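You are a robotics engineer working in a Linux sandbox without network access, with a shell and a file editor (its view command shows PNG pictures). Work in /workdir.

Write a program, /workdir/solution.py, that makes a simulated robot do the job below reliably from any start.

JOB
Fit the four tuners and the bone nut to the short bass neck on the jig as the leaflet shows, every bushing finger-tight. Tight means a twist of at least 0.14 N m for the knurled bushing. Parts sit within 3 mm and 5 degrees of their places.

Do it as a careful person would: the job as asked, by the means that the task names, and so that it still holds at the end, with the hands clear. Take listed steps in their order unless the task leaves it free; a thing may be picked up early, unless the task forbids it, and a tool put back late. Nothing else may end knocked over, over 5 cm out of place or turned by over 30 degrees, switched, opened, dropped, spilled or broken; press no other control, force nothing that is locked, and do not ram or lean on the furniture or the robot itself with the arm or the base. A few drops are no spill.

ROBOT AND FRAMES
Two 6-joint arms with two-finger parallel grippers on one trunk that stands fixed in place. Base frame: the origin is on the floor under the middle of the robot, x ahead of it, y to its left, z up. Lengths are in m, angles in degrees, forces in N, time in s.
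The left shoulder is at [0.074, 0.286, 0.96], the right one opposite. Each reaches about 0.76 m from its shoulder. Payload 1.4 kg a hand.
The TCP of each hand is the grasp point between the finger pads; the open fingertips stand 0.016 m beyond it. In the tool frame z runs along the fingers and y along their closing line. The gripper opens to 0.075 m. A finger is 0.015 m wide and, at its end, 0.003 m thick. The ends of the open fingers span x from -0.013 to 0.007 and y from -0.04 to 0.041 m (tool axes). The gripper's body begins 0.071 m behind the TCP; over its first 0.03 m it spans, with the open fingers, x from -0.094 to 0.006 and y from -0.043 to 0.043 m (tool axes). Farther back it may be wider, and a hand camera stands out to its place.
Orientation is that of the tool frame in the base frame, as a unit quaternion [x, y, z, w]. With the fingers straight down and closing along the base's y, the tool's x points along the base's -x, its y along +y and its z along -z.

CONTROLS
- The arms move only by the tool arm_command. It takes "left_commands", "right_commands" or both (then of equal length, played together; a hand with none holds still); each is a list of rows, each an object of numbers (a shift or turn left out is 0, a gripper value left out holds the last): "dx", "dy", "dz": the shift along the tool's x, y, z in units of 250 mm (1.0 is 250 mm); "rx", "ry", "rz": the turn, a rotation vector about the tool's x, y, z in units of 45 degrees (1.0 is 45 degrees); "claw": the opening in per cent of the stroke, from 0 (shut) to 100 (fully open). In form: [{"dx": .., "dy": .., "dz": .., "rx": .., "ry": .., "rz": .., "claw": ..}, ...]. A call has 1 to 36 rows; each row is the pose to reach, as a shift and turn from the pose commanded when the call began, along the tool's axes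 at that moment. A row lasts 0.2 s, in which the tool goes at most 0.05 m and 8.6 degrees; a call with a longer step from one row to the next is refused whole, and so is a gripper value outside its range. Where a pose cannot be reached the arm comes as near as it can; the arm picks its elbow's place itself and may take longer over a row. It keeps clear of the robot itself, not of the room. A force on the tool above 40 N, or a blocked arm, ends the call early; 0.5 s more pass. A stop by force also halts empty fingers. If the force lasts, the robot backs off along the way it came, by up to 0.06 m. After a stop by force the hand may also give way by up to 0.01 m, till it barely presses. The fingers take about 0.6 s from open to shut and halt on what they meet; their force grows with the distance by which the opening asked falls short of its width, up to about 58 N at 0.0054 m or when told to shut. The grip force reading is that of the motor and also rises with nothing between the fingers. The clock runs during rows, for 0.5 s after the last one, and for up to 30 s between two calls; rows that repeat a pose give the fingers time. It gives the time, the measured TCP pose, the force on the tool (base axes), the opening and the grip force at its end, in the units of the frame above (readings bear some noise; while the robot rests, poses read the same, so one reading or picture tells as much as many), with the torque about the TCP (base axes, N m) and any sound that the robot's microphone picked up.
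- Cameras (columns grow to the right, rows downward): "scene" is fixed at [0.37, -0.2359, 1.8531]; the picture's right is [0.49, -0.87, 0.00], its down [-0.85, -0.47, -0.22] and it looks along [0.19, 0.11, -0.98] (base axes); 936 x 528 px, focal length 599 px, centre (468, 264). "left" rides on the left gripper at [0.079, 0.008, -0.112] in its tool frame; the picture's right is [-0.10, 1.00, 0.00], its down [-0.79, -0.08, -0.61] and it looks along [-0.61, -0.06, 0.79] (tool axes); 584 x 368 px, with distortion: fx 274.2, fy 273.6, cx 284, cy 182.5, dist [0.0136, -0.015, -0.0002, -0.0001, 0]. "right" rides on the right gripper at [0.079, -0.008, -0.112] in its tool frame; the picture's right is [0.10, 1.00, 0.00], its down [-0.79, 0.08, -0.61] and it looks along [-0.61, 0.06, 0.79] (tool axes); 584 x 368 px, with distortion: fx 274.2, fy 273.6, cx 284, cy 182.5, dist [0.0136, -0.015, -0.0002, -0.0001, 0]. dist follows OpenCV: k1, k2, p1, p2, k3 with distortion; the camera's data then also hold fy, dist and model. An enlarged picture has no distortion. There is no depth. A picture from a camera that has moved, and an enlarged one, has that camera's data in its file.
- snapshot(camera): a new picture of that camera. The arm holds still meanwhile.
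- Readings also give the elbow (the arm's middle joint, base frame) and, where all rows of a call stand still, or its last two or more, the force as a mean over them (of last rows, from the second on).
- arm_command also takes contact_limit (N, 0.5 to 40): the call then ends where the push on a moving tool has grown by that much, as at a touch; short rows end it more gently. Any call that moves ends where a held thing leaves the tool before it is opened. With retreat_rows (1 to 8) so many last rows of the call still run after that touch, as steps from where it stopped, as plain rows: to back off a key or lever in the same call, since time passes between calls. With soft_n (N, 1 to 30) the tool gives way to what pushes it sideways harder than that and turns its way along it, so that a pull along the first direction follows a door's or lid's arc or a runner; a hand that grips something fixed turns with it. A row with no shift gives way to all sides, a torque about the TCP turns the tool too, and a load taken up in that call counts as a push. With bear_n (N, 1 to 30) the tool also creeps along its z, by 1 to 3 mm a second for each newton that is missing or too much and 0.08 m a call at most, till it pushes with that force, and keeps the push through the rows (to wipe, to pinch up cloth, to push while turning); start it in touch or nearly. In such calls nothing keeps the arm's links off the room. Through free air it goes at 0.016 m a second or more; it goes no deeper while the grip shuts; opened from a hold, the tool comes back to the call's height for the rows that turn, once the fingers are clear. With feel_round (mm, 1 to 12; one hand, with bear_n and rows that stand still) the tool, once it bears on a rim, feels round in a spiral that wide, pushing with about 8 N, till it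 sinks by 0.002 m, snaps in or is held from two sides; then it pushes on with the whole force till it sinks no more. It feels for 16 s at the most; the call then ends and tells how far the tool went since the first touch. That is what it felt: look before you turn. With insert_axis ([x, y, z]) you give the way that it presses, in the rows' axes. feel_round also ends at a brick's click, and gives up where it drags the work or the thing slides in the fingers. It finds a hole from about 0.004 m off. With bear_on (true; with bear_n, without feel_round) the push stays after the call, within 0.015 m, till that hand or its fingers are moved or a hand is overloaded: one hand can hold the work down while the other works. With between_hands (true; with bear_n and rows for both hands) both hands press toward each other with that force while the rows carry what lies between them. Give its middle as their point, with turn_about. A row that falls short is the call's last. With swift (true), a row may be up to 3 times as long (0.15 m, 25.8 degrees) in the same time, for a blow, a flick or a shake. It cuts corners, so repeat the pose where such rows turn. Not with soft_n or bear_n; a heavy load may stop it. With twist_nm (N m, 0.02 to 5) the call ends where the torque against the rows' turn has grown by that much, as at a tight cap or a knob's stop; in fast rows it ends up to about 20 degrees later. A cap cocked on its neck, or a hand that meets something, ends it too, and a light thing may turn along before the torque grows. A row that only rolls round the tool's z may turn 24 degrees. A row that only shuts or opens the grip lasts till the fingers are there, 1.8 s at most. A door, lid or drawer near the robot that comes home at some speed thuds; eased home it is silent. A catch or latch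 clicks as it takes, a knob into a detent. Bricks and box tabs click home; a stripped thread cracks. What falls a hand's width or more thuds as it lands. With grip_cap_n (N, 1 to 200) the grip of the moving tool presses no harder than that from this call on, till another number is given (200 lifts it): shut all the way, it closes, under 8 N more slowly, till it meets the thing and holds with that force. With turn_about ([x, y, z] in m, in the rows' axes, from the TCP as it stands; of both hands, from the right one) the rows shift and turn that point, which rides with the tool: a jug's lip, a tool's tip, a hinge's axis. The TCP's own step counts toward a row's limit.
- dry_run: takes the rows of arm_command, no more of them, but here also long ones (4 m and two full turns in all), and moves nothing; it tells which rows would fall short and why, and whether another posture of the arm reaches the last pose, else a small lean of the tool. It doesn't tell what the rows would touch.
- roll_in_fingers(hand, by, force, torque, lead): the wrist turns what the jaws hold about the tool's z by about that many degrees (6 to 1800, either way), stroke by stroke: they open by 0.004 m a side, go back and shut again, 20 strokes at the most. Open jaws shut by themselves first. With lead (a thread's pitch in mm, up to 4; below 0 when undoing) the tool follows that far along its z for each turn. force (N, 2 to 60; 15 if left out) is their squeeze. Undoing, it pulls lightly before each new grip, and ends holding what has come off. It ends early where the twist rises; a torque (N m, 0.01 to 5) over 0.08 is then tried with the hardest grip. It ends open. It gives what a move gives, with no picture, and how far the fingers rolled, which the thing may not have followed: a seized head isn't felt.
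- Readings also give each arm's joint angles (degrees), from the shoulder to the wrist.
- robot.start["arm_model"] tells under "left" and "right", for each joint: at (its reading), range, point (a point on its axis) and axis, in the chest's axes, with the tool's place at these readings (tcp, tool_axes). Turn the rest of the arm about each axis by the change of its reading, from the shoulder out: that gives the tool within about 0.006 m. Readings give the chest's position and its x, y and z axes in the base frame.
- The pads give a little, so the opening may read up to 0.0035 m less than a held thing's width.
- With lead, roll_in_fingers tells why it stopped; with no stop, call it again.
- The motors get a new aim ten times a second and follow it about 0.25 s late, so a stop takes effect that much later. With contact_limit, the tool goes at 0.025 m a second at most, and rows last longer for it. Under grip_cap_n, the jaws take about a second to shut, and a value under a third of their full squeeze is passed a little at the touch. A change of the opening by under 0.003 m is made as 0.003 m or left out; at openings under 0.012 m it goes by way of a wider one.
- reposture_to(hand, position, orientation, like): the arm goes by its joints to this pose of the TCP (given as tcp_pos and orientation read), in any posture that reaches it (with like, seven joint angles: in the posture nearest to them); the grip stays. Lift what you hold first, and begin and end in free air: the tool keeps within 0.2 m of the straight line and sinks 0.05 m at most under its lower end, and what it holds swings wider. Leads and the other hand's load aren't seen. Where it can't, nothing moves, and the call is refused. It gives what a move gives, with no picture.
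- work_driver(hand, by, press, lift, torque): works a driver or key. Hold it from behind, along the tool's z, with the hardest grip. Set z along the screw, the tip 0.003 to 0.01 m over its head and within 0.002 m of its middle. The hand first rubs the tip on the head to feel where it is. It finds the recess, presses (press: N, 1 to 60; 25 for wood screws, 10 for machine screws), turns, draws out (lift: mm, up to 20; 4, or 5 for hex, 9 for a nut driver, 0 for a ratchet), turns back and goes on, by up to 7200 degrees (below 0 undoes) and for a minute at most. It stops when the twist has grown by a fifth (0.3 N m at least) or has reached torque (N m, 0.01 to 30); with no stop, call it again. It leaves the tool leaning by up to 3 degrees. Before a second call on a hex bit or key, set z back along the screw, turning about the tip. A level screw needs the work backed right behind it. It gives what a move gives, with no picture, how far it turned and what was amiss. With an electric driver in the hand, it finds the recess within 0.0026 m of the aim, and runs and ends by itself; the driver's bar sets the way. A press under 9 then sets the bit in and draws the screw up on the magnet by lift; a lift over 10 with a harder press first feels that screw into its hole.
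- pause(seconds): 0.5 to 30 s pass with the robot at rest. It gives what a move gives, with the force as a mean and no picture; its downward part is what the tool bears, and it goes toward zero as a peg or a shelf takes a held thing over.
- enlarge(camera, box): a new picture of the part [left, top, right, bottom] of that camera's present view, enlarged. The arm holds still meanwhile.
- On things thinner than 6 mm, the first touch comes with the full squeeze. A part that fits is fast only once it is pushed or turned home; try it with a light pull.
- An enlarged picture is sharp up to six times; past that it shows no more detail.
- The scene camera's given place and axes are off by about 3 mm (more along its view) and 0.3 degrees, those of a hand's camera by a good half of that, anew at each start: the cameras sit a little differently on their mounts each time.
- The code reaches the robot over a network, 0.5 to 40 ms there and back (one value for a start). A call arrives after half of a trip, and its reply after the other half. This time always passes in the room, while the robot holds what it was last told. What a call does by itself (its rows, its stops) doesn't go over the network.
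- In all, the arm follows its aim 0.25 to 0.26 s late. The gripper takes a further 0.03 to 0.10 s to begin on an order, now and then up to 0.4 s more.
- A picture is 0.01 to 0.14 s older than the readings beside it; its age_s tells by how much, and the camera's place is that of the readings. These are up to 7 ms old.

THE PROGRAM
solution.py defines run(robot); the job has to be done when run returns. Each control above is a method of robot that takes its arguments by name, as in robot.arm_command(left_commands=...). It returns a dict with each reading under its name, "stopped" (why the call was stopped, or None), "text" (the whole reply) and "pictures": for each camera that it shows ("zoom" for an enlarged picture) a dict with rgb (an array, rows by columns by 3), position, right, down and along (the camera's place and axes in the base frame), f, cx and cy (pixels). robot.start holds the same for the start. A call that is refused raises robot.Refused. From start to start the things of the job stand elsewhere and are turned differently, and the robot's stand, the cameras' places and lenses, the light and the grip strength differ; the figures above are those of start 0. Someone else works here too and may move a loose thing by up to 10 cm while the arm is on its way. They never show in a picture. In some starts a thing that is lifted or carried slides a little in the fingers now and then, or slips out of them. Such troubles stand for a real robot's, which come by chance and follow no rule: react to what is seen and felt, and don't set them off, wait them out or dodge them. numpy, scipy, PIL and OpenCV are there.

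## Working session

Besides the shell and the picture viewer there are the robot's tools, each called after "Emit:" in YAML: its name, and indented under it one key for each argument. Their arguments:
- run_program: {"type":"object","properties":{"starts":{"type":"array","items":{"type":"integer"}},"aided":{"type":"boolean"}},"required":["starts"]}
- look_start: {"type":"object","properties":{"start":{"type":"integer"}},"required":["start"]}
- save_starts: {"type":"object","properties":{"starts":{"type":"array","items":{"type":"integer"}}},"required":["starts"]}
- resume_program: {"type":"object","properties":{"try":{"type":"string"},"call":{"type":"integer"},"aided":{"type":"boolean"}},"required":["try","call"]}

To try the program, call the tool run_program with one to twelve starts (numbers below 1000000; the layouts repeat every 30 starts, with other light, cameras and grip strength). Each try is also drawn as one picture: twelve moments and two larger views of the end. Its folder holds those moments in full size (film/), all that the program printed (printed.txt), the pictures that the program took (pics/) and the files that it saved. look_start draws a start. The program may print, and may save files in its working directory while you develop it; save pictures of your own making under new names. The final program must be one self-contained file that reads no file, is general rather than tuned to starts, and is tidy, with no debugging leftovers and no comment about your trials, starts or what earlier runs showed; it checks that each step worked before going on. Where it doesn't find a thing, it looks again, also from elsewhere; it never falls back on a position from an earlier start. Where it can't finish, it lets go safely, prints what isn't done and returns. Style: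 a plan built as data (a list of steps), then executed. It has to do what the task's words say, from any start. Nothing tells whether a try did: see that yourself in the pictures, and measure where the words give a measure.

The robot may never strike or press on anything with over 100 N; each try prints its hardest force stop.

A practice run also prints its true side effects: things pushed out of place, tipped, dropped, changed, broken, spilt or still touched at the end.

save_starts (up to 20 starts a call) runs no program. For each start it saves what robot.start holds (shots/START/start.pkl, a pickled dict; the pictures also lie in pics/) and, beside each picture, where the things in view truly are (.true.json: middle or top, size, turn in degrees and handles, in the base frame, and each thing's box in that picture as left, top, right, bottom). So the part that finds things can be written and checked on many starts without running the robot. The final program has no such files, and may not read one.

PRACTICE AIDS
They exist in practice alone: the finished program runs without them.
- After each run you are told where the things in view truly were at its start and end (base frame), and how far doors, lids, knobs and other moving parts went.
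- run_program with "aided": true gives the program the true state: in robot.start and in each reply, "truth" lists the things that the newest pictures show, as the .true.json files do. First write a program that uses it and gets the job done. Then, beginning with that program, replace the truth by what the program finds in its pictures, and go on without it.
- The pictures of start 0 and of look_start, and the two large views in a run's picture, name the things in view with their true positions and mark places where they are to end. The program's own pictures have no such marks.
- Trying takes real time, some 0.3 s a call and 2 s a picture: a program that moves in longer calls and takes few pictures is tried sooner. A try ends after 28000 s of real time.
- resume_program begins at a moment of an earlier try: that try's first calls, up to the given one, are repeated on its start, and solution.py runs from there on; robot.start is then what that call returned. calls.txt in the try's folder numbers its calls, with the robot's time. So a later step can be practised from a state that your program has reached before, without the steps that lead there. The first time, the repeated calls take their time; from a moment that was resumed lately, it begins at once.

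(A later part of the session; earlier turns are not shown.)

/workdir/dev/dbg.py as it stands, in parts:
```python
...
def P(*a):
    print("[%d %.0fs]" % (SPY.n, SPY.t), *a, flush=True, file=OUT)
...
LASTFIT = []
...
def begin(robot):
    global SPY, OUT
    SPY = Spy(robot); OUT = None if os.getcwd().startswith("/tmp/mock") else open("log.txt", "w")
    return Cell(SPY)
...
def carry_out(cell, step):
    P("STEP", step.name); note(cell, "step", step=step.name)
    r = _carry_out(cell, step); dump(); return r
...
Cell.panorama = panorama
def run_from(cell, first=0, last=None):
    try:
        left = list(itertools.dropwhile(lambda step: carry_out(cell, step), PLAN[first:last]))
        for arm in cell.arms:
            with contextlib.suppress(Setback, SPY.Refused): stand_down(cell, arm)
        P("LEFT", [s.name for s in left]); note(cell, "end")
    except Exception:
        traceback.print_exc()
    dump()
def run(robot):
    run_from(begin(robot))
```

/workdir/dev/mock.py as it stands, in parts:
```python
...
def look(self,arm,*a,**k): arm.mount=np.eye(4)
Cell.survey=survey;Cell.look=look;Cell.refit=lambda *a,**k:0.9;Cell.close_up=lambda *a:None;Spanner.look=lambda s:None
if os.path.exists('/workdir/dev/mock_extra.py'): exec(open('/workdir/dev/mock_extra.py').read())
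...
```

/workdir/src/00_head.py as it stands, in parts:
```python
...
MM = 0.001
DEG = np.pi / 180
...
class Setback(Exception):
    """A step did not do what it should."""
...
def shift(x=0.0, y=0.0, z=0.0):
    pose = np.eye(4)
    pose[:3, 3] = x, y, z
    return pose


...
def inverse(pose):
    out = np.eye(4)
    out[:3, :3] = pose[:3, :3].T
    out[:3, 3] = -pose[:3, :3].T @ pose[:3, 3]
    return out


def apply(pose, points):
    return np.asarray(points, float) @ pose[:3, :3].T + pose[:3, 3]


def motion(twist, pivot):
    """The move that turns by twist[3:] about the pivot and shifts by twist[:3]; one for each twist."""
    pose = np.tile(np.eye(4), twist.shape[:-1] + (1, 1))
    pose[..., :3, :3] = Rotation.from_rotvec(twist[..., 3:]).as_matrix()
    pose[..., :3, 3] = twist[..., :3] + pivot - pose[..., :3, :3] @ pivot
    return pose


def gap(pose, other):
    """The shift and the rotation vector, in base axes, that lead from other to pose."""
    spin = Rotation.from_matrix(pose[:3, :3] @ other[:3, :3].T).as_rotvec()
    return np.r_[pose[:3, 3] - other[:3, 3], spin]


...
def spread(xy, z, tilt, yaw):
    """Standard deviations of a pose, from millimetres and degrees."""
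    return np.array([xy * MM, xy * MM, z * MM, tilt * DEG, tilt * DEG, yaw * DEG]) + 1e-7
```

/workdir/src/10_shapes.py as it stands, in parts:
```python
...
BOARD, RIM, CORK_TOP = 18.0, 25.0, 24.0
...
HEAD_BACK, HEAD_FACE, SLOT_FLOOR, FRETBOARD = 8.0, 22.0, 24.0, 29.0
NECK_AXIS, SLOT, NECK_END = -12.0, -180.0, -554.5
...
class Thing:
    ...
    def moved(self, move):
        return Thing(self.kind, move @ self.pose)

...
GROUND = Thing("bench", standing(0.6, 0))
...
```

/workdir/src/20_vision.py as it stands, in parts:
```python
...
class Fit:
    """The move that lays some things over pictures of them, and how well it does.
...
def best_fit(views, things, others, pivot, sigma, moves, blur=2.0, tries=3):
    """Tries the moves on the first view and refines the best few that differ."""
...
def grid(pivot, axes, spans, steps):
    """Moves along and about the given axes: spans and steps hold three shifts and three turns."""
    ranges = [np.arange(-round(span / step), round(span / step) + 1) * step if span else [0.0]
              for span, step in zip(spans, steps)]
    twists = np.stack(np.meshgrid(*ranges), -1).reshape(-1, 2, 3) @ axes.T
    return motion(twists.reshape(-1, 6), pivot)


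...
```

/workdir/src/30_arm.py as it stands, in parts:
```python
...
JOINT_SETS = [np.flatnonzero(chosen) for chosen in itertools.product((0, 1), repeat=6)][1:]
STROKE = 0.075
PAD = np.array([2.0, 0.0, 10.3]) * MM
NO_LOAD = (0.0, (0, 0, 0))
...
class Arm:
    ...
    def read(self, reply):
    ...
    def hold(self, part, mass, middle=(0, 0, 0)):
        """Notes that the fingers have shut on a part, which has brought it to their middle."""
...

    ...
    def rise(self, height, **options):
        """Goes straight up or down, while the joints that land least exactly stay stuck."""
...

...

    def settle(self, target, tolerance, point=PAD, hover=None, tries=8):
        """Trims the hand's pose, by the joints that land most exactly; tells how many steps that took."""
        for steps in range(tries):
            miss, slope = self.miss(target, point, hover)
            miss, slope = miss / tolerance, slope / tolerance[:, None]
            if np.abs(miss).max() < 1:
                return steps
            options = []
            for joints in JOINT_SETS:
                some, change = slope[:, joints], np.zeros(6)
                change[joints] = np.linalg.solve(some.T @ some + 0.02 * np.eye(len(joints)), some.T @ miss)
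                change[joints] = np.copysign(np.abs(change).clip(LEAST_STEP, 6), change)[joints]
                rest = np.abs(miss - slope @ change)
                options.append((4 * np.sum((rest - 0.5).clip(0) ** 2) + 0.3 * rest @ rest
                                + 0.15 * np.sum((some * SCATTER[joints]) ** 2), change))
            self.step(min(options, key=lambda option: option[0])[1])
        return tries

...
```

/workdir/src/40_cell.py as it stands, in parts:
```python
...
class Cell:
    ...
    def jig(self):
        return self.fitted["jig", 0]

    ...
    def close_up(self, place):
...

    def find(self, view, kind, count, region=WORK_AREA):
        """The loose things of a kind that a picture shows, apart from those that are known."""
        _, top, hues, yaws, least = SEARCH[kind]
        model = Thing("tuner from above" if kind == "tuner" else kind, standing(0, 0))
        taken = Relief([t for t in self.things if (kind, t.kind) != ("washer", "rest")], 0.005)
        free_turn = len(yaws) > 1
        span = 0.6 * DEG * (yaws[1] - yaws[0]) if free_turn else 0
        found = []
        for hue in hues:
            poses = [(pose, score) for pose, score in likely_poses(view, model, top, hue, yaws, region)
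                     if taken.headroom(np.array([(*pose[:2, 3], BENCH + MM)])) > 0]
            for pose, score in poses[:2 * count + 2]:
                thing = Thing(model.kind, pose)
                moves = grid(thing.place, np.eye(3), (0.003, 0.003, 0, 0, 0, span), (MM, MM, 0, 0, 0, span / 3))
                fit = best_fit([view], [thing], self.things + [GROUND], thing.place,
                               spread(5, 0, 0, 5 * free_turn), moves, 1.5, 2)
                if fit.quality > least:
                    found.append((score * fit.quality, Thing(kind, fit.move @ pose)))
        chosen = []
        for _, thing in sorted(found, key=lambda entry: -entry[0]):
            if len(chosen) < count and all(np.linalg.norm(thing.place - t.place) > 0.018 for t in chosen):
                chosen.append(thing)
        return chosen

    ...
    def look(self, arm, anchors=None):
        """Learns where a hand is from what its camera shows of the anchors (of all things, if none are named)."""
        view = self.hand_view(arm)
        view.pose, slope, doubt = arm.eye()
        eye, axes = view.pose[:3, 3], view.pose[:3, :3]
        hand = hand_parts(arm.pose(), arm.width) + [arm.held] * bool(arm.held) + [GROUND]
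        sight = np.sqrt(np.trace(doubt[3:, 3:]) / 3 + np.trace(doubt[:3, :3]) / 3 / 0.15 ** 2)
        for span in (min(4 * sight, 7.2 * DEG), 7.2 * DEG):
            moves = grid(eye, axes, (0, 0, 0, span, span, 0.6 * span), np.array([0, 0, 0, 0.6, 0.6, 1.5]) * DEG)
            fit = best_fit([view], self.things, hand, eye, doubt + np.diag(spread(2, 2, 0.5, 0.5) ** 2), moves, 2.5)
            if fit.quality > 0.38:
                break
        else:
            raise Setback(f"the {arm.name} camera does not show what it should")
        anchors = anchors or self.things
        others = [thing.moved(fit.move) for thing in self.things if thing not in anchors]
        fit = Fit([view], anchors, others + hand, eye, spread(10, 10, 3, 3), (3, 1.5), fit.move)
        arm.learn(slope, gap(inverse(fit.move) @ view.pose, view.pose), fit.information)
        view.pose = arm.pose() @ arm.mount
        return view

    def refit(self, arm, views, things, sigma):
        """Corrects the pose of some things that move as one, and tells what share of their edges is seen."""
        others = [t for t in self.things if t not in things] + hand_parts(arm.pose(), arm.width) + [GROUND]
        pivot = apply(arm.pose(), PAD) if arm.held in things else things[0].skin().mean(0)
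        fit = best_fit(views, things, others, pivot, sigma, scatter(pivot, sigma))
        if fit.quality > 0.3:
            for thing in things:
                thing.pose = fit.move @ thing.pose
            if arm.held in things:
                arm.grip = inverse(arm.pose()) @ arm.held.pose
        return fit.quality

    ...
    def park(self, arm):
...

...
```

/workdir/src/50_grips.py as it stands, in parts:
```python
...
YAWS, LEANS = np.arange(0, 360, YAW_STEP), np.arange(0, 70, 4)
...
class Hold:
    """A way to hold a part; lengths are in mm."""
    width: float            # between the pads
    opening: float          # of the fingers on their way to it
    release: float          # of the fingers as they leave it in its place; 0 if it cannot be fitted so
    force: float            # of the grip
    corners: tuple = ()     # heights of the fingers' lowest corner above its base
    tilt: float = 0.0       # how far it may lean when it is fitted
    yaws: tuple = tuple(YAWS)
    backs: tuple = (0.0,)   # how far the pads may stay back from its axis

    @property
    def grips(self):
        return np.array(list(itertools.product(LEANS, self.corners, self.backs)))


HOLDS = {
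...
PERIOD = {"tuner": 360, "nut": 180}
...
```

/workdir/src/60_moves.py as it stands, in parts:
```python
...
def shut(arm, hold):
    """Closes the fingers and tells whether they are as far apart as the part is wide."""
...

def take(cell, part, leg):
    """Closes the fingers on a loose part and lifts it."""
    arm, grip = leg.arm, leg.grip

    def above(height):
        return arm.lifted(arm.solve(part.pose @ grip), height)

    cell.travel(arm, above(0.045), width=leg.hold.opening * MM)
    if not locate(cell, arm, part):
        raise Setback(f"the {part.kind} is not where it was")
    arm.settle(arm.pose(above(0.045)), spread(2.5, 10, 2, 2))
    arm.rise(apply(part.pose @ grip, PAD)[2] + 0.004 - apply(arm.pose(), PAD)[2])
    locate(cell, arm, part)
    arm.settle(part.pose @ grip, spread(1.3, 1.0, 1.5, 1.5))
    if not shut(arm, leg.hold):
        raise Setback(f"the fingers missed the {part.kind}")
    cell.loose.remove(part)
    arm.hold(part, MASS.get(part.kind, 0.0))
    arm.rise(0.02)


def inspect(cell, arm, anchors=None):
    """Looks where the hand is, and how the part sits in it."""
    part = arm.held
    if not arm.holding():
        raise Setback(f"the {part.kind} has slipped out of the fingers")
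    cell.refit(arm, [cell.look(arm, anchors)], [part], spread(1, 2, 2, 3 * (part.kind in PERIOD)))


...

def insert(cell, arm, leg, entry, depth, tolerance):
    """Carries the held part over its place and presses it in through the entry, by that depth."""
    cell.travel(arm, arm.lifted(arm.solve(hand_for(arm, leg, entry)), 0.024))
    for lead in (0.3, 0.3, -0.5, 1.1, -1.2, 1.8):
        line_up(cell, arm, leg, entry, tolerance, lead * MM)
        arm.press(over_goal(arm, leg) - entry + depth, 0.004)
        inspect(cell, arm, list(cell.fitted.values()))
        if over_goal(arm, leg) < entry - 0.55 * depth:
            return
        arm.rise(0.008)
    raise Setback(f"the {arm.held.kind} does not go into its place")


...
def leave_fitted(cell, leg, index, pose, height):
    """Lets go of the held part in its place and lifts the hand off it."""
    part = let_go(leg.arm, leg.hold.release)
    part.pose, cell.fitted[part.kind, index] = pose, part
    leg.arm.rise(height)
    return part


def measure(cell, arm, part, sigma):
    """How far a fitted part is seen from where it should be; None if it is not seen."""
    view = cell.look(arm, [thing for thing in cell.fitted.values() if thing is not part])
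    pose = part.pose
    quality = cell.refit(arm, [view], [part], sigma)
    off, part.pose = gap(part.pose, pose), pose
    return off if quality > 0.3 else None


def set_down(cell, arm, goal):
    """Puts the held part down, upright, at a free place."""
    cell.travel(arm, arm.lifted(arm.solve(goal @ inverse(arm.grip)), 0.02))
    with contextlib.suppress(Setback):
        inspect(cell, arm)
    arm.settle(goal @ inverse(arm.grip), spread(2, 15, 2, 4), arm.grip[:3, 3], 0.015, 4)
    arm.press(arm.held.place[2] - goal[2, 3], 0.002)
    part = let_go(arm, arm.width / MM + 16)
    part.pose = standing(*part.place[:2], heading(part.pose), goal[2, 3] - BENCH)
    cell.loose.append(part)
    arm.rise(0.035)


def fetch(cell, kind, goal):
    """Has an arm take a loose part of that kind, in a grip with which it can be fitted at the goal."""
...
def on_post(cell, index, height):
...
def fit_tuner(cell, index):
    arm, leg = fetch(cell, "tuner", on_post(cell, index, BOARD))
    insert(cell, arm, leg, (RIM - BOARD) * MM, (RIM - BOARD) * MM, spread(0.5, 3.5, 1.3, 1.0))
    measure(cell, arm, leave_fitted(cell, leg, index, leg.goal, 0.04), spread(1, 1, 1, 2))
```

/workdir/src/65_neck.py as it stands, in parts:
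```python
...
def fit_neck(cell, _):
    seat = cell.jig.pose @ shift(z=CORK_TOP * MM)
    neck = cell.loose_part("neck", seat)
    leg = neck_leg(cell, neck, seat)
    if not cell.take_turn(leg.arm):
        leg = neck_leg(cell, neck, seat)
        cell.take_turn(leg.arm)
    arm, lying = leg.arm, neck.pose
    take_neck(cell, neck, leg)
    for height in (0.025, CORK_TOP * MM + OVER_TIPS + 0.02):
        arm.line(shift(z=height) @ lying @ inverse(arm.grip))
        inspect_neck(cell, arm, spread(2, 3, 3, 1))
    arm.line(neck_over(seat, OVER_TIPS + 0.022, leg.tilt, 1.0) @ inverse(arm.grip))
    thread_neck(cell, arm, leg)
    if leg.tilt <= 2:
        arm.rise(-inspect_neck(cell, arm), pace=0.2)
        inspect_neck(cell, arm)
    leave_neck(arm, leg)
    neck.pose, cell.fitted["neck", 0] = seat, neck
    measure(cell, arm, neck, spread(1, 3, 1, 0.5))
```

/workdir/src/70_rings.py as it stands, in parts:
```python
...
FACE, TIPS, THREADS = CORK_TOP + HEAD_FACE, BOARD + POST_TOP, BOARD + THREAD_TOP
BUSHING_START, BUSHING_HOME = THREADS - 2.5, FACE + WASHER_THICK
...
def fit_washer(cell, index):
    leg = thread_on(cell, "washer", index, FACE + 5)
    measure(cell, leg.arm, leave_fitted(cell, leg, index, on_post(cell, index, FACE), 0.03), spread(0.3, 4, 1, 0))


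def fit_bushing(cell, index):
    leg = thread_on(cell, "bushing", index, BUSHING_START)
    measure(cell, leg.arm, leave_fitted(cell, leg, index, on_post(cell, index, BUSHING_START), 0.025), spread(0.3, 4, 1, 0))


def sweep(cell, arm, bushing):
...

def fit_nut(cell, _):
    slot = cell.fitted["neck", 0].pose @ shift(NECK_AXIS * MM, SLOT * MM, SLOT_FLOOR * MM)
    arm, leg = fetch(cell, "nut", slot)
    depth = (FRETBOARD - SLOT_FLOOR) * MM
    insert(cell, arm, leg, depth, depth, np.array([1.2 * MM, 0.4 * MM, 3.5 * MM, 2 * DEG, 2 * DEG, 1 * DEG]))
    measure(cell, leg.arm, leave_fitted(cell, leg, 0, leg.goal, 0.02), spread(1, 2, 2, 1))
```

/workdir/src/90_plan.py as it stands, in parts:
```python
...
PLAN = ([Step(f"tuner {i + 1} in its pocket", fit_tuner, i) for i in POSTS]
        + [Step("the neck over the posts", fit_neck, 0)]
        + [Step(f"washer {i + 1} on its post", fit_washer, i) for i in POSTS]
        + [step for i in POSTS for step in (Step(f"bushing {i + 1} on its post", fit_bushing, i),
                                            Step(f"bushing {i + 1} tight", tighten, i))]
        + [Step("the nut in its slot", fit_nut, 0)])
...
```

```bash
cd /workdir; python - <<'EOF'
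def sub(f,*pairs):
    s=open(f).read()
    for a,b in pairs:
        assert s.count(a)==1,(f,a,s.count(a))
        s=s.replace(a,b)
    open(f,'w').write(s)
sub('src/30_arm.py',
('''hover=None, tries=8):
        """Trims the hand's pose, by the joints that land most exactly; tells how many steps that took."""
''','''hover=None, tries=TRIMS):
        """Trims the hand's pose, by the joints that land most exactly and ever less strictly.

        It tells how many steps that took.
        """
'''),
("if np.abs(miss).max() < 1:","if np.abs(miss).max() < max(1, 0.7 + 0.1 * steps):"),
("STROKE = 0.075\n","TRIMS = 14\nSTROKE = 0.075\n"))
sub('src/40_cell.py',
('''            if fit.quality > 0.38:
                break
        else:
''','''            if fit.quality > 0.38:
                break
            if arm.held and fit.count < 150:
                return view
        else:
'''))
sub('src/50_grips.py',
('''    backs: tuple = (0.0,)   # how far the pads may stay back from its axis
''','''    backs: tuple = (0.0,)   # how far the pads may stay back from its axis

    @property
    def squares(self):
        """Whether the pads meet flat faces, and so turn the part square to them."""
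        return len(self.yaws) < len(YAWS)
'''))
sub('src/60_moves.py',
('''    arm.settle(part.pose @ grip, spread(1.3, 1.0, 1.5, 1.5))
    if not shut(arm, leg.hold):
        raise Setback(f"the fingers missed the {part.kind}")
    cell.loose.remove(part)
''','''    if arm.settle(part.pose @ grip, spread(1.2, 0.9, 1.5, 1.5)) == TRIMS:
        raise Setback(f"the hand does not get to the {part.kind}")
    if not shut(arm, leg.hold):
        raise Setback(f"the fingers missed the {part.kind}")
    if leg.hold.squares:
        part.pose = motion(np.r_[0, 0, 0, np.cross((part.pose @ grip)[:3, 1], arm.pose()[:3, 1])], part.place) @ part.pose
    cell.loose.remove(part)
'''),
('''    cell.refit(arm, [cell.look(arm, anchors)], [part], spread(1, 2, 2, 3 * (part.kind in PERIOD)))
''','''    views, sigma = [cell.look(arm, anchors)], spread(1, 2, 2, 3 * (part.kind == "tuner"))
    if cell.refit(arm, views, [part], sigma) < 0.3:
        cell.refit(arm, views, [part], 3 * sigma, 0.45)
'''),
('''def insert(cell, arm, leg, entry, depth, tolerance):''','''def insert(cell, arm, leg, entry, depth, tolerance, leads=(0.3, -0.7, 1.3, -1.7, 2.3, -2.7)):'''),
("for lead in (0.3, 0.3, -0.5, 1.1, -1.2, 1.8):","for lead in leads:"),
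('''def measure(cell, arm, part, sigma):
    """How far a fitted part is seen from where it should be; None if it is not seen."""
    view = cell.look(arm, [thing for thing in cell.fitted.values() if thing is not part])
    pose = part.pose
    quality = cell.refit(arm, [view], [part], sigma)
    off, part.pose = gap(part.pose, pose), pose
    return off if quality > 0.3 else None
''','''def confirm(cell, arm, key, sigma):
    """Looks whether a part that has been let go sits in its place; if not, it counts as lost."""
    part = cell.fitted.pop(key)
    place = part.pose
    quality = cell.refit(arm, [cell.look(arm, list(cell.fitted.values()))], [part], sigma)
    off = gap(part.pose, place)
    if quality < 0.35 or np.linalg.norm(off[:3]) > 0.003 or np.linalg.norm(off[3:]) > 3 * DEG:
        raise Setback(f"the {part.kind} does not sit in its place")
    part.pose, cell.fitted[key] = place, part
'''),
('''    insert(cell, arm, leg, (RIM - BOARD) * MM, (RIM - BOARD) * MM, spread(0.5, 3.5, 1.3, 1.0))
    measure(cell, arm, leave_fitted(cell, leg, index, leg.goal, 0.04), spread(1, 1, 1, 2))
''','''    insert(cell, arm, leg, (RIM - BOARD) * MM, (RIM - BOARD) * MM, spread(0.75, 3.5, 1.5, 1.2))
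    leave_fitted(cell, leg, index, leg.goal, 0.04)
    confirm(cell, arm, ("tuner", index), spread(1, 1, 1, 2))
'''),
('''    leg.arm.rise(height)
    return part
''','''    leg.arm.rise(height)
'''))
sub('src/40_cell.py',
('def refit(self, arm, views, things, sigma):','def refit(self, arm, views, things, sigma, least=0.3):'),
('''        if fit.quality > 0.3:
            for thing''','''        if fit.quality > least:
            for thing'''))
sub('src/65_neck.py',('''    measure(cell, arm, neck, spread(1, 3, 1, 0.5))
''','''    with contextlib.suppress(Setback):
        cell.look(arm)
'''))
sub('src/70_rings.py',
('''    measure(cell, leg.arm, leave_fitted(cell, leg, index, on_post(cell, index, FACE), 0.03), spread(0.3, 4, 1, 0))
''','''    leave_fitted(cell, leg, index, on_post(cell, index, FACE), 0.03)
    confirm(cell, leg.arm, ("washer", index), spread(0.3, 4, 1, 0))
'''),
('''    measure(cell, leg.arm, leave_fitted(cell, leg, index, on_post(cell, index, BUSHING_START), 0.025), spread(0.3, 4, 1, 0))
''','''    leave_fitted(cell, leg, index, on_post(cell, index, BUSHING_START), 0.025)
    confirm(cell, leg.arm, ("bushing", index), spread(0.3, 4, 1, 0))
'''))
s=open('src/70_rings.py').read()
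s=s[:s.index('def fit_nut')]+'''def nut_from_above(cell):
    """The nut as the scene camera shows it in or at its slot, measured from the neck."""
    for arm in cell.arms:
        cell.park(arm)
    nut, neck = cell.fitted["nut", 0], cell.fitted["neck", 0]
    view, others = cell.close_up(nut.place), [t for t in cell.things if t not in (nut, neck)] + [GROUND]
    view.pose = inverse(Fit([view], [neck], others + [nut], nut.place, spread(2, 0, 0, 0.5), (10, 6, 3, 2)).move) @ view.pose
    moves = grid(nut.place, nut.pose[:3, :3], (0.012, 0.004, 0, 0, 0, 0), (0.5 * MM,) * 6)
    fit = best_fit([view], [nut], others + [neck], nut.place, spread(6, 0, 0, 2), moves, 2.5)
    return nut.moved(fit.move) if fit.quality > 0.3 else None


def fit_nut(cell, _):
    slot = cell.fitted["neck", 0].pose @ shift(NECK_AXIS * MM, SLOT * MM, SLOT_FLOOR * MM)
    depth, tolerance = (FRETBOARD - SLOT_FLOOR) * MM, np.array([1.0 * MM, 0.4 * MM, 3.5 * MM, 2 * DEG, 2 * DEG, DEG])
    for _ in range(3):
        arm, leg = fetch(cell, "nut", slot)
        insert(cell, arm, leg, depth, depth, tolerance, [2.0] * 6)
        leave_fitted(cell, leg, 0, leg.goal, 0.02)
        nut = nut_from_above(cell)
        if nut and (np.abs(nut.place - slot[:3, 3])[:2] < (1.9 * MM, 1.3 * MM)).all():
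            return
        del cell.fitted["nut", 0]
        if not nut:
            break
        cell.loose.append(nut)
    raise Setback("the nut does not sit in its place")
'''
open('src/70_rings.py','w').write(s)
sub('dev/dbg.py',("def settle(self, target, tolerance, point=PAD, hover=None, tries=8):","def settle(self, target, tolerance, point=PAD, hover=None, tries=TRIMS):"),
("def run_from(cell, first=0, last=None):\n    try:\n        left = list(itertools.dropwhile(lambda step: carry_out(cell, step), PLAN[first:last]))",
'''_nfa = nut_from_above
def nut_from_above(cell):
    n = _nfa(cell); P("NUT", n and apply(inverse(cell.jig.pose), n.place) / MM, "q %.2f n %d" % (LASTFIT[0].quality, LASTFIT[0].count)); return n
def run_from(cell, first=0, last=None, skip=()):
    try:
        left = list(itertools.dropwhile(lambda step: carry_out(cell, step), [s for s in PLAN[first:last] if s.action not in skip]))'''))
open('dev/e11.py','w').write('''def run(robot):
    run_from(begin(robot), skip=(tighten,))
''')
EOF
python dev/build.py dev/dbg.py dev/e11.py; cat >> dev/mock.py <<'EOF'
EOF
sed -i 's/Spanner.look=lambda s:None/Spanner.look=lambda s:None;G["nut_from_above"]=lambda c:c.fitted["nut",0]/' dev/mock.py; python dev/mock.py 4 2>&1 | tail -5
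```

```text
built 1914 lines
[232 449s]  press [ -3.8   0.4 -14.7   0.2   1.5   0. ] of 10.8 F [0.5, 0.4, -1.1] part [646.5 237.7  44. ]
[234 451s]  fingers 18.0 -> 18.0  0 N
[237 455s]  fingers 30.0 -> 30.0  0 N
[239 462s] LEFT []
mock 4 sim 462 s, cpu 43 s
```

Emit:
run_program:
  starts: [0,4,5,6,7,8,10,11]

```text
start 0: the program ran to its end; ended at 983 s after 640 calls; force stops 0; side effects: none; picture: runs/026_start0/film.png
truly, at the start (base frame, m): short bass neck middle [0.579, -0.139, 0.755], turned -90.0 degrees; bone nut middle [0.526, -0.572, 0.745], turned -102.0 degrees; bass tuner middle [0.454, 0.005, 0.766], turned 114.0 degrees; washer middle [0.49, -0.126, 0.756], turned -88.0 degrees; bass tuner middle [0.495, 0.109, 0.766], turned -177.0 degrees; washer middle [0.492, -0.174, 0.756], turned -88.0 degrees; bass tuner middle [0.509, 0.226, 0.766], turned 55.0 degrees; washer middle [0.494, -0.222, 0.756], turned -88.0 degrees; bass tuner middle [0.422, -0.12, 0.766], turned 171.0 degrees; washer middle [0.496, -0.27, 0.756], turned -88.0 degrees; knurled bushing middle [0.61, -0.56, 0.744], turned -7.0 degrees; knurled bushing middle [0.426, -0.438, 0.744], turned -102.0 degrees; knurled bushing middle [0.515, -0.404, 0.744], turned 174.0 degrees; knurled bushing middle [0.585, -0.491, 0.744], turned -39.0 degrees; washer rest middle [0.494, -0.226, 0.747], turned -88.0 degrees; valve middle [0.568, -0.695, 0.793], turned -90.0 degrees
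truly, at the end (base frame, m): short bass neck middle [0.692, -0.098, 0.779], turned -90.0 degrees; bone nut middle [0.526, -0.572, 0.745], turned -102.0 degrees; bass tuner middle [0.73, 0.075, 0.784], turned -90.0 degrees; washer middle [0.711, 0.165, 0.787], turned -62.0 degrees; bass tuner middle [0.73, 0.12, 0.784], turned -90.0 degrees; washer middle [0.71, 0.12, 0.787], turned -68.0 degrees; bass tuner middle [0.73, 0.165, 0.784], turned -90.0 degrees; washer middle [0.71, 0.075, 0.787], turned -69.0 degrees; bass tuner middle [0.73, 0.031, 0.784], turned -90.0 degrees; washer middle [0.71, 0.031, 0.787], turned -17.0 degrees; knurled bushing middle [0.61, -0.56, 0.744], turned -7.0 degrees; knurled bushing middle [0.712, 0.164, 0.807], turned -100.0 degrees; knurled bushing middle [0.71, 0.165, 0.798], turned 167.0 degrees; knurled bushing middle [0.539, -0.054, 0.744], turned -32.0 degrees
bushing 1 on its post: the bushing does not sit in its place
bushing 1 on its post: the bushing does not sit in its place
bushing 1 on its post: the bushing does not go into its place
bushing 1 on its post: the bushing is not where it was
bushing 1 on its post: the bushing does not go into its place

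start 4: the program ran to its end; ended at 473 s after 373 calls; force stops 0; side effects: none; picture: runs/026_start4/film.png
truly, at the start (base frame, m): short bass neck middle [0.57, 0.182, 0.754], turned -89.0 degrees; bone nut middle [0.494, 0.219, 0.745], turned -71.0 degrees; bass tuner middle [0.534, 0.543, 0.766], turned -85.0 degrees; washer middle [0.442, 0.152, 0.756], turned -102.0 degrees; bass tuner middle [0.44, 0.391, 0.766], turned 84.0 degrees; washer middle [0.432, 0.105, 0.756], turned -102.0 degrees; bass tuner middle [0.43, 0.542, 0.766], turned -60.0 degrees; washer middle [0.423, 0.058, 0.756], turned -102.0 degrees; bass tuner middle [0.409, 0.256, 0.766], turned -168.0 degrees; washer middle [0.413, 0.011, 0.756], turned -102.0 degrees; knurled bushing middle [0.535, -0.224, 0.744], turned -17.0 degrees; knurled bushing middle [0.584, -0.182, 0.744], turned 131.0 degrees; knurled bushing middle [0.513, -0.355, 0.744], turned -90.0 degrees; knurled bushing middle [0.447, -0.145, 0.744], turned -5.0 degrees; washer rest middle [0.422, 0.054, 0.747], turned -102.0 degrees
truly, at the end (base frame, m): short bass neck middle [0.578, 0.179, 0.758], turned -91.0 degrees; bone nut middle [0.494, 0.219, 0.745], turned -71.0 degrees; bass tuner middle [0.68, 0.415, 0.784], turned -90.0 degrees; washer middle [0.442, 0.152, 0.756], turned -102.0 degrees; bass tuner middle [0.68, 0.37, 0.784], turned -90.0 degrees; washer middle [0.432, 0.105, 0.756], turned -102.0 degrees; bass tuner middle [0.68, 0.281, 0.784], turned -90.0 degrees; washer middle [0.423, 0.058, 0.756], turned -102.0 degrees; bass tuner middle [0.68, 0.325, 0.784], turned -90.0 degrees; washer middle [0.413, 0.011, 0.756], turned -102.0 degrees; knurled bushing middle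 [0.535, -0.224, 0.744], turned -17.0 degrees; knurled bushing middle [0.584, -0.182, 0.744], turned 131.0 degrees; knurled bushing middle [0.513, -0.355, 0.744], turned -90.0 degrees; knurled bushing middle [0.447, -0.145, 0.744], turned -5.0 degrees
tuner 1 in its pocket: the left camera does not show what it should
tuner 3 in its pocket: the tuner does not go into its place
the neck over the posts: the left camera does not show what it should
the neck over the posts: no loose neck is to be seen
the neck over the posts: no loose neck is to be seen
the neck over the posts: no loose neck is to be seen
the neck over the posts: no loose neck is to be seen

start 5: the program ran to its end; ended at 598 s after 445 calls; force stops 0; side effects: none; picture: runs/026_start5/film.png
truly, at the start (base frame, m): short bass neck middle [0.526, 0.149, 0.755], turned -92.0 degrees; bone nut middle [0.425, -0.296, 0.745], turned -32.0 degrees; bass tuner middle [0.504, 0.544, 0.766], turned -15.0 degrees; washer middle [0.442, 0.158, 0.756], turned -94.0 degrees; bass tuner middle [0.413, 0.381, 0.766], turned -129.0 degrees; washer middle [0.439, 0.11, 0.756], turned -94.0 degrees; bass tuner middle [0.407, 0.29, 0.766], turned 167.0 degrees; washer middle [0.436, 0.062, 0.756], turned -94.0 degrees; bass tuner middle [0.372, 0.168, 0.766], turned 177.0 degrees; washer middle [0.433, 0.014, 0.756], turned -94.0 degrees; knurled bushing middle [0.392, -0.178, 0.744], turned -109.0 degrees; knurled bushing middle [0.424, -0.11, 0.744], turned -160.0 degrees; knurled bushing middle [0.548, -0.281, 0.744], turned -33.0 degrees; knurled bushing middle [0.66, -0.245, 0.744], turned -131.0 degrees; valve middle [0.518, -0.445, 0.793], turned -90.0 degrees; washer rest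 middle [0.436, 0.058, 0.747], turned -94.0 degrees
truly, at the end (base frame, m): short bass neck middle [0.644, 0.152, 0.779], turned -90.0 degrees; bone nut middle [0.425, -0.296, 0.745], turned -32.0 degrees; bass tuner middle [0.68, 0.415, 0.784], turned -90.0 degrees; washer middle [0.659, 0.415, 0.787], turned -49.0 degrees; bass tuner middle [0.68, 0.325, 0.784], turned -90.0 degrees; washer middle [0.661, 0.37, 0.787], turned -43.0 degrees; bass tuner middle [0.68, 0.37, 0.784], turned -90.0 degrees; washer middle [0.661, 0.325, 0.787], turned -55.0 degrees; bass tuner middle [0.68, 0.28, 0.784], turned -90.0 degrees; washer middle [0.451, 0.01, 0.747], turned -88.0 degrees; knurled bushing middle [0.392, -0.178, 0.744], turned -109.0 degrees; knurled bushing middle [0.424, -0.11, 0.744], turned -160.0 degrees; knurled bushing middle [0.548, -0.281, 0.744], turned -33.0 degrees; knurled bushing middle [0.66, -0.245, 0.744], turned -131.0 degrees
washer 1 on its post: the left camera does not show what it should
washer 1 on its post: the left camera does not show what it should
washer 2 on its post: the left camera does not show what it should
washer 4 on its post: the left camera does not show what it should
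washer 4 on its post: the left camera does not show what it should
washer 4 on its post: the fingers missed the washer
washer 4 on its post: no arm can take the washer where it has to go
washer 4 on its post: no arm can take the washer where it has to go

start 6: the program ran to its end; ended at 483 s after 346 calls; force stops 0; side effects: none; picture: runs/026_start6/film.png
truly, at the start (base frame, m): short bass neck middle [0.592, 0.145, 0.755], turned -93.0 degrees; bone nut middle [0.454, -0.192, 0.745], turned -130.0 degrees; bass tuner middle [0.479, 0.485, 0.766], turned 66.0 degrees; washer middle [0.5, 0.064, 0.756], turned -92.0 degrees; bass tuner middle [0.473, 0.155, 0.766], turned 86.0 degrees; washer middle [0.499, 0.016, 0.756], turned -92.0 degrees; bass tuner middle [0.467, 0.328, 0.766], turned 11.0 degrees; washer middle [0.497, -0.032, 0.756], turned -92.0 degrees; bass tuner middle [0.475, 0.23, 0.766], turned 72.0 degrees; washer middle [0.496, -0.08, 0.756], turned -92.0 degrees; knurled bushing middle [0.643, -0.269, 0.744], turned 72.0 degrees; knurled bushing middle [0.502, -0.205, 0.744], turned -109.0 degrees; knurled bushing middle [0.51, -0.27, 0.744], turned -140.0 degrees; knurled bushing middle [0.552, -0.234, 0.744], turned 179.0 degrees; valve middle [0.568, -0.495, 0.793], turned -90.0 degrees; washer rest middle [0.497, -0.036, 0.747], turned -92.0 degrees
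truly, at the end (base frame, m): short bass neck middle [0.69, 0.102, 0.779], turned -91.0 degrees; bone nut middle [0.454, -0.192, 0.745], turned -130.0 degrees; bass tuner middle [0.731, 0.365, 0.784], turned -90.0 degrees; washer middle [0.517, 0.061, 0.747], turned -97.0 degrees; bass tuner middle [0.729, 0.23, 0.784], turned -90.0 degrees; washer middle [0.499, 0.016, 0.756], turned -92.0 degrees; bass tuner middle [0.73, 0.275, 0.784], turned -90.0 degrees; washer middle [0.497, -0.032, 0.756], turned -92.0 degrees; bass tuner middle [0.73, 0.32, 0.784], turned -90.0 degrees; washer middle [0.496, -0.08, 0.756], turned -92.0 degrees; knurled bushing middle [0.643, -0.269, 0.744], turned 72.0 degrees; knurled bushing middle [0.502, -0.205, 0.744], turned -109.0 degrees; knurled bushing middle [0.51, -0.27, 0.744], turned -140.0 degrees; knurled bushing middle [0.552, -0.234, 0.744], turned 179.0 degrees
the neck over the posts: the left arm was stopped: stopped in row 3 (left hand): the arm was blocked; the commanded pose is now the measured one
washer 1 on its post: the left camera does not show what it should
washer 1 on its post: no arm can take the washer where it has to go
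washer 1 on its post: no arm can take the washer where it has to go
washer 1 on its post: no arm can take the washer where it has to go
washer 1 on its post: no arm can take the washer where it has to go

start 7: the program ran to its end; ended at 665 s after 474 calls; force stops 1, the hardest at 40 N; side effects: none; picture: runs/026_start7/film.png
truly, at the start (base frame, m): short bass neck middle [0.484, 0.124, 0.755], turned -90.0 degrees; bone nut middle [0.42, 0.057, 0.745], turned 159.0 degrees; bass tuner middle [0.422, 0.477, 0.766], turned -70.0 degrees; washer middle [0.383, 0.09, 0.756], turned -90.0 degrees; bass tuner middle [0.37, 0.375, 0.766], turned -66.0 degrees; washer middle [0.383, 0.042, 0.756], turned -90.0 degrees; bass tuner middle [0.374, 0.266, 0.766], turned -35.0 degrees; washer middle [0.383, -0.006, 0.756], turned -90.0 degrees; bass tuner middle [0.382, 0.179, 0.766], turned -97.0 degrees; washer middle [0.383, -0.054, 0.756], turned -90.0 degrees; knurled bushing middle [0.33, -0.012, 0.744], turned -38.0 degrees; knurled bushing middle [0.473, -0.277, 0.744], turned -128.0 degrees; knurled bushing middle [0.516, -0.221, 0.744], turned 147.0 degrees; knurled bushing middle [0.401, -0.19, 0.744], turned -110.0 degrees; washer rest middle [0.383, -0.01, 0.747], turned -90.0 degrees
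truly, at the end (base frame, m): short bass neck middle [0.594, 0.102, 0.779], turned -90.0 degrees; bone nut middle [0.42, 0.056, 0.745], turned 159.0 degrees; bass tuner middle [0.63, 0.365, 0.784], turned -90.0 degrees; washer middle [0.609, 0.366, 0.787], turned -119.0 degrees; bass tuner middle [0.63, 0.23, 0.784], turned -90.0 degrees; washer middle [0.609, 0.321, 0.787], turned -40.0 degrees; bass tuner middle [0.63, 0.32, 0.784], turned -90.0 degrees; washer middle [0.61, 0.276, 0.787], turned -44.0 degrees; bass tuner middle [0.63, 0.275, 0.784], turned -90.0 degrees; washer middle [0.61, 0.23, 0.787], turned -39.0 degrees; knurled bushing middle [0.61, 0.365, 0.798], turned -40.0 degrees; knurled bushing middle [0.473, -0.277, 0.744], turned -128.0 degrees; knurled bushing middle [0.61, 0.32, 0.798], turned 145.0 degrees; knurled bushing middle [0.61, 0.275, 0.798], turned -113.0 degrees; washer rest middle [0.385, -0.009, 0.747], turned -90.0 degrees; valve middle [0.468, -0.495, 0.793], turned -90.0 degrees
washer 3 on its post: the left camera does not show what it should
bushing 1 on its post: the hand does not get to the bushing
bushing 4 on its post: the left camera does not show what it should
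bushing 4 on its post: the left camera does not show what it should
bushing 4 on its post: the left camera does not show what it should
bushing 4 on its post: the left camera does not show what it should
bushing 4 on its post: the left arm was stopped: stopped in row 33 (left hand): the force on the tool passed its limit at 40 N (the readings are from after the stop); the commanded pose is now the measured one

start 8: the program ran to its end; ended at 484 s after 370 calls; force stops 0; side effects: none; picture: runs/026_start8/film.png
truly, at the start (base frame, m): short bass neck middle [0.588, 0.102, 0.755], turned -90.0 degrees; bone nut middle [0.561, -0.253, 0.745], turned -69.0 degrees; bass tuner middle [0.55, 0.497, 0.766], turned -119.0 degrees; washer middle [0.507, 0.106, 0.756], turned -95.0 degrees; bass tuner middle [0.46, 0.212, 0.766], turned -142.0 degrees; washer middle [0.503, 0.058, 0.756], turned -95.0 degrees; bass tuner middle [0.433, 0.458, 0.766], turned 131.0 degrees; washer middle [0.499, 0.01, 0.756], turned -95.0 degrees; bass tuner middle [0.525, 0.209, 0.766], turned 1.0 degrees; washer middle [0.495, -0.038, 0.756], turned -95.0 degrees; knurled bushing middle [0.505, -0.164, 0.744], turned -55.0 degrees; knurled bushing middle [0.425, 0.034, 0.744], turned -169.0 degrees; knurled bushing middle [0.54, -0.356, 0.744], turned -58.0 degrees; knurled bushing middle [0.43, -0.177, 0.744], turned 160.0 degrees; washer rest middle [0.499, 0.006, 0.747], turned -95.0 degrees
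truly, at the end (base frame, m): short bass neck middle [0.69, 0.102, 0.779], turned -91.0 degrees; bone nut middle [0.561, -0.253, 0.745], turned -69.0 degrees; bass tuner middle [0.731, 0.365, 0.784], turned -90.0 degrees; washer middle [0.711, 0.365, 0.792], turned -40.0 degrees; bass tuner middle [0.73, 0.275, 0.784], turned -90.0 degrees; washer middle [0.744, 0.3, 0.759], turned -141.0 degrees; bass tuner middle [0.729, 0.23, 0.784], turned -90.0 degrees; washer middle [0.71, 0.32, 0.787], turned -36.0 degrees; bass tuner middle [0.73, 0.32, 0.784], turned -90.0 degrees; washer middle [0.71, 0.275, 0.787], turned -38.0 degrees; knurled bushing middle [0.505, -0.164, 0.744], turned -55.0 degrees; knurled bushing middle [0.425, 0.034, 0.744], turned -169.0 degrees; knurled bushing middle [0.54, -0.356, 0.744], turned -58.0 degrees; knurled bushing middle [0.43, -0.177, 0.744], turned 160.0 degrees
washer 2 on its post: the washer does not sit in its place
washer 4 on its post: no loose washer is to be seen
washer 4 on its post: no loose washer is to be seen
washer 4 on its post: no loose washer is to be seen
washer 4 on its post: no loose washer is to be seen
washer 4 on its post: no loose washer is to be seen

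start 10: the program ran to its end; ended at 682 s after 458 calls; force stops 0; side effects: none; picture: runs/026_start10/film.png
truly, at the start (base frame, m): short bass neck middle [0.547, 0.143, 0.755], turned -91.0 degrees; bone nut middle [0.398, -0.126, 0.745], turned -76.0 degrees; bass tuner middle [0.392, 0.199, 0.766], turned -83.0 degrees; washer middle [0.47, 0.192, 0.756], turned -91.0 degrees; bass tuner middle [0.395, 0.326, 0.766], turned -109.0 degrees; washer middle [0.469, 0.144, 0.756], turned -91.0 degrees; bass tuner middle [0.555, 0.544, 0.766], turned 102.0 degrees; washer middle [0.469, 0.096, 0.756], turned -91.0 degrees; bass tuner middle [0.45, 0.259, 0.766], turned -107.0 degrees; washer middle [0.468, 0.048, 0.756], turned -91.0 degrees; knurled bushing middle [0.432, -0.299, 0.744], turned -39.0 degrees; knurled bushing middle [0.412, 0.073, 0.744], turned -143.0 degrees; knurled bushing middle [0.447, -0.18, 0.744], turned -39.0 degrees; knurled bushing middle [0.639, -0.316, 0.744], turned -113.0 degrees; washer rest middle [0.469, 0.092, 0.747], turned -91.0 degrees
truly, at the end (base frame, m): short bass neck middle [0.643, 0.151, 0.779], turned -90.0 degrees; bone nut middle [0.647, 0.235, 0.794], turned -91.0 degrees; bass tuner middle [0.68, 0.279, 0.784], turned -90.0 degrees; washer middle [0.66, 0.415, 0.787], turned -36.0 degrees; bass tuner middle [0.68, 0.324, 0.784], turned -90.0 degrees; washer middle [0.66, 0.37, 0.787], turned -58.0 degrees; bass tuner middle [0.68, 0.415, 0.784], turned -91.0 degrees; washer middle [0.66, 0.324, 0.787], turned -68.0 degrees; bass tuner middle [0.68, 0.369, 0.784], turned -91.0 degrees; washer middle [0.66, 0.279, 0.787], turned -70.0 degrees; knurled bushing middle [0.66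, 0.28, 0.798], turned -39.0 degrees; knurled bushing middle [0.66, 0.415, 0.798], turned -147.0 degrees; knurled bushing middle [0.66, 0.37, 0.798], turned 2.0 degrees; knurled bushing middle [0.66, 0.325, 0.798], turned -114.0 degrees

start 11: the program ran to its end; ended at 511 s after 367 calls; force stops 0; side effects: none; picture: runs/026_start11/film.png
truly, at the start (base frame, m): short bass neck middle [0.594, 0.093, 0.755], turned -87.0 degrees; bone nut middle [0.427, 0.047, 0.745], turned 143.0 degrees; bass tuner middle [0.48, 0.396, 0.766], turned 155.0 degrees; washer middle [0.482, 0.038, 0.756], turned -89.0 degrees; bass tuner middle [0.47, 0.291, 0.766], turned -105.0 degrees; washer middle [0.483, -0.01, 0.756], turned -89.0 degrees; bass tuner middle [0.441, 0.213, 0.766], turned -45.0 degrees; washer middle [0.483, -0.058, 0.756], turned -89.0 degrees; bass tuner middle [0.468, 0.117, 0.766], turned 134.0 degrees; washer middle [0.484, -0.106, 0.756], turned -89.0 degrees; knurled bushing middle [0.542, -0.281, 0.744], turned 121.0 degrees; knurled bushing middle [0.579, -0.401, 0.744], turned 74.0 degrees; knurled bushing middle [0.491, -0.285, 0.744], turned -57.0 degrees; knurled bushing middle [0.437, -0.274, 0.744], turned -129.0 degrees; washer rest middle [0.483, -0.062, 0.747], turned -89.0 degrees; valve middle [0.568, -0.545, 0.793], turned -90.0 degrees
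truly, at the end (base frame, m): short bass neck middle [0.63, 0.111, 0.762], turned -89.0 degrees; bone nut middle [0.427, 0.047, 0.745], turned 143.0 degrees; bass tuner middle [0.73, 0.315, 0.784], turned -90.0 degrees; washer middle [0.482, 0.038, 0.756], turned -89.0 degrees; bass tuner middle [0.73, 0.27, 0.784], turned -90.0 degrees; washer middle [0.483, -0.01, 0.756], turned -89.0 degrees; bass tuner middle [0.73, 0.18, 0.784], turned -90.0 degrees; washer middle [0.483, -0.058, 0.756], turned -89.0 degrees; bass tuner middle [0.73, 0.225, 0.784], turned -91.0 degrees; washer middle [0.484, -0.106, 0.756], turned -89.0 degrees; knurled bushing middle [0.542, -0.281, 0.744], turned 121.0 degrees; knurled bushing middle [0.579, -0.401, 0.744], turned 74.0 degrees; knurled bushing middle [0.491, -0.285, 0.744], turned -57.0 degrees; knurled bushing middle [0.437, -0.274, 0.744], turned -129.0 degrees
tuner 3 in its pocket: the left camera does not show what it should
the neck over the posts: the right arm was stopped: stopped in row 7 (right hand): the arm was blocked; the commanded pose is now the measured one
the neck over the posts: the right arm was stopped: stopped in row 7 (right hand): the arm was blocked; the commanded pose is now the measured one
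the neck over the posts: the right arm was stopped: stopped in row 7 (right hand): the arm was blocked; the commanded pose is now the measured one
the neck over the posts: no loose neck is to be seen
the neck over the posts: no loose neck is to be seen
```

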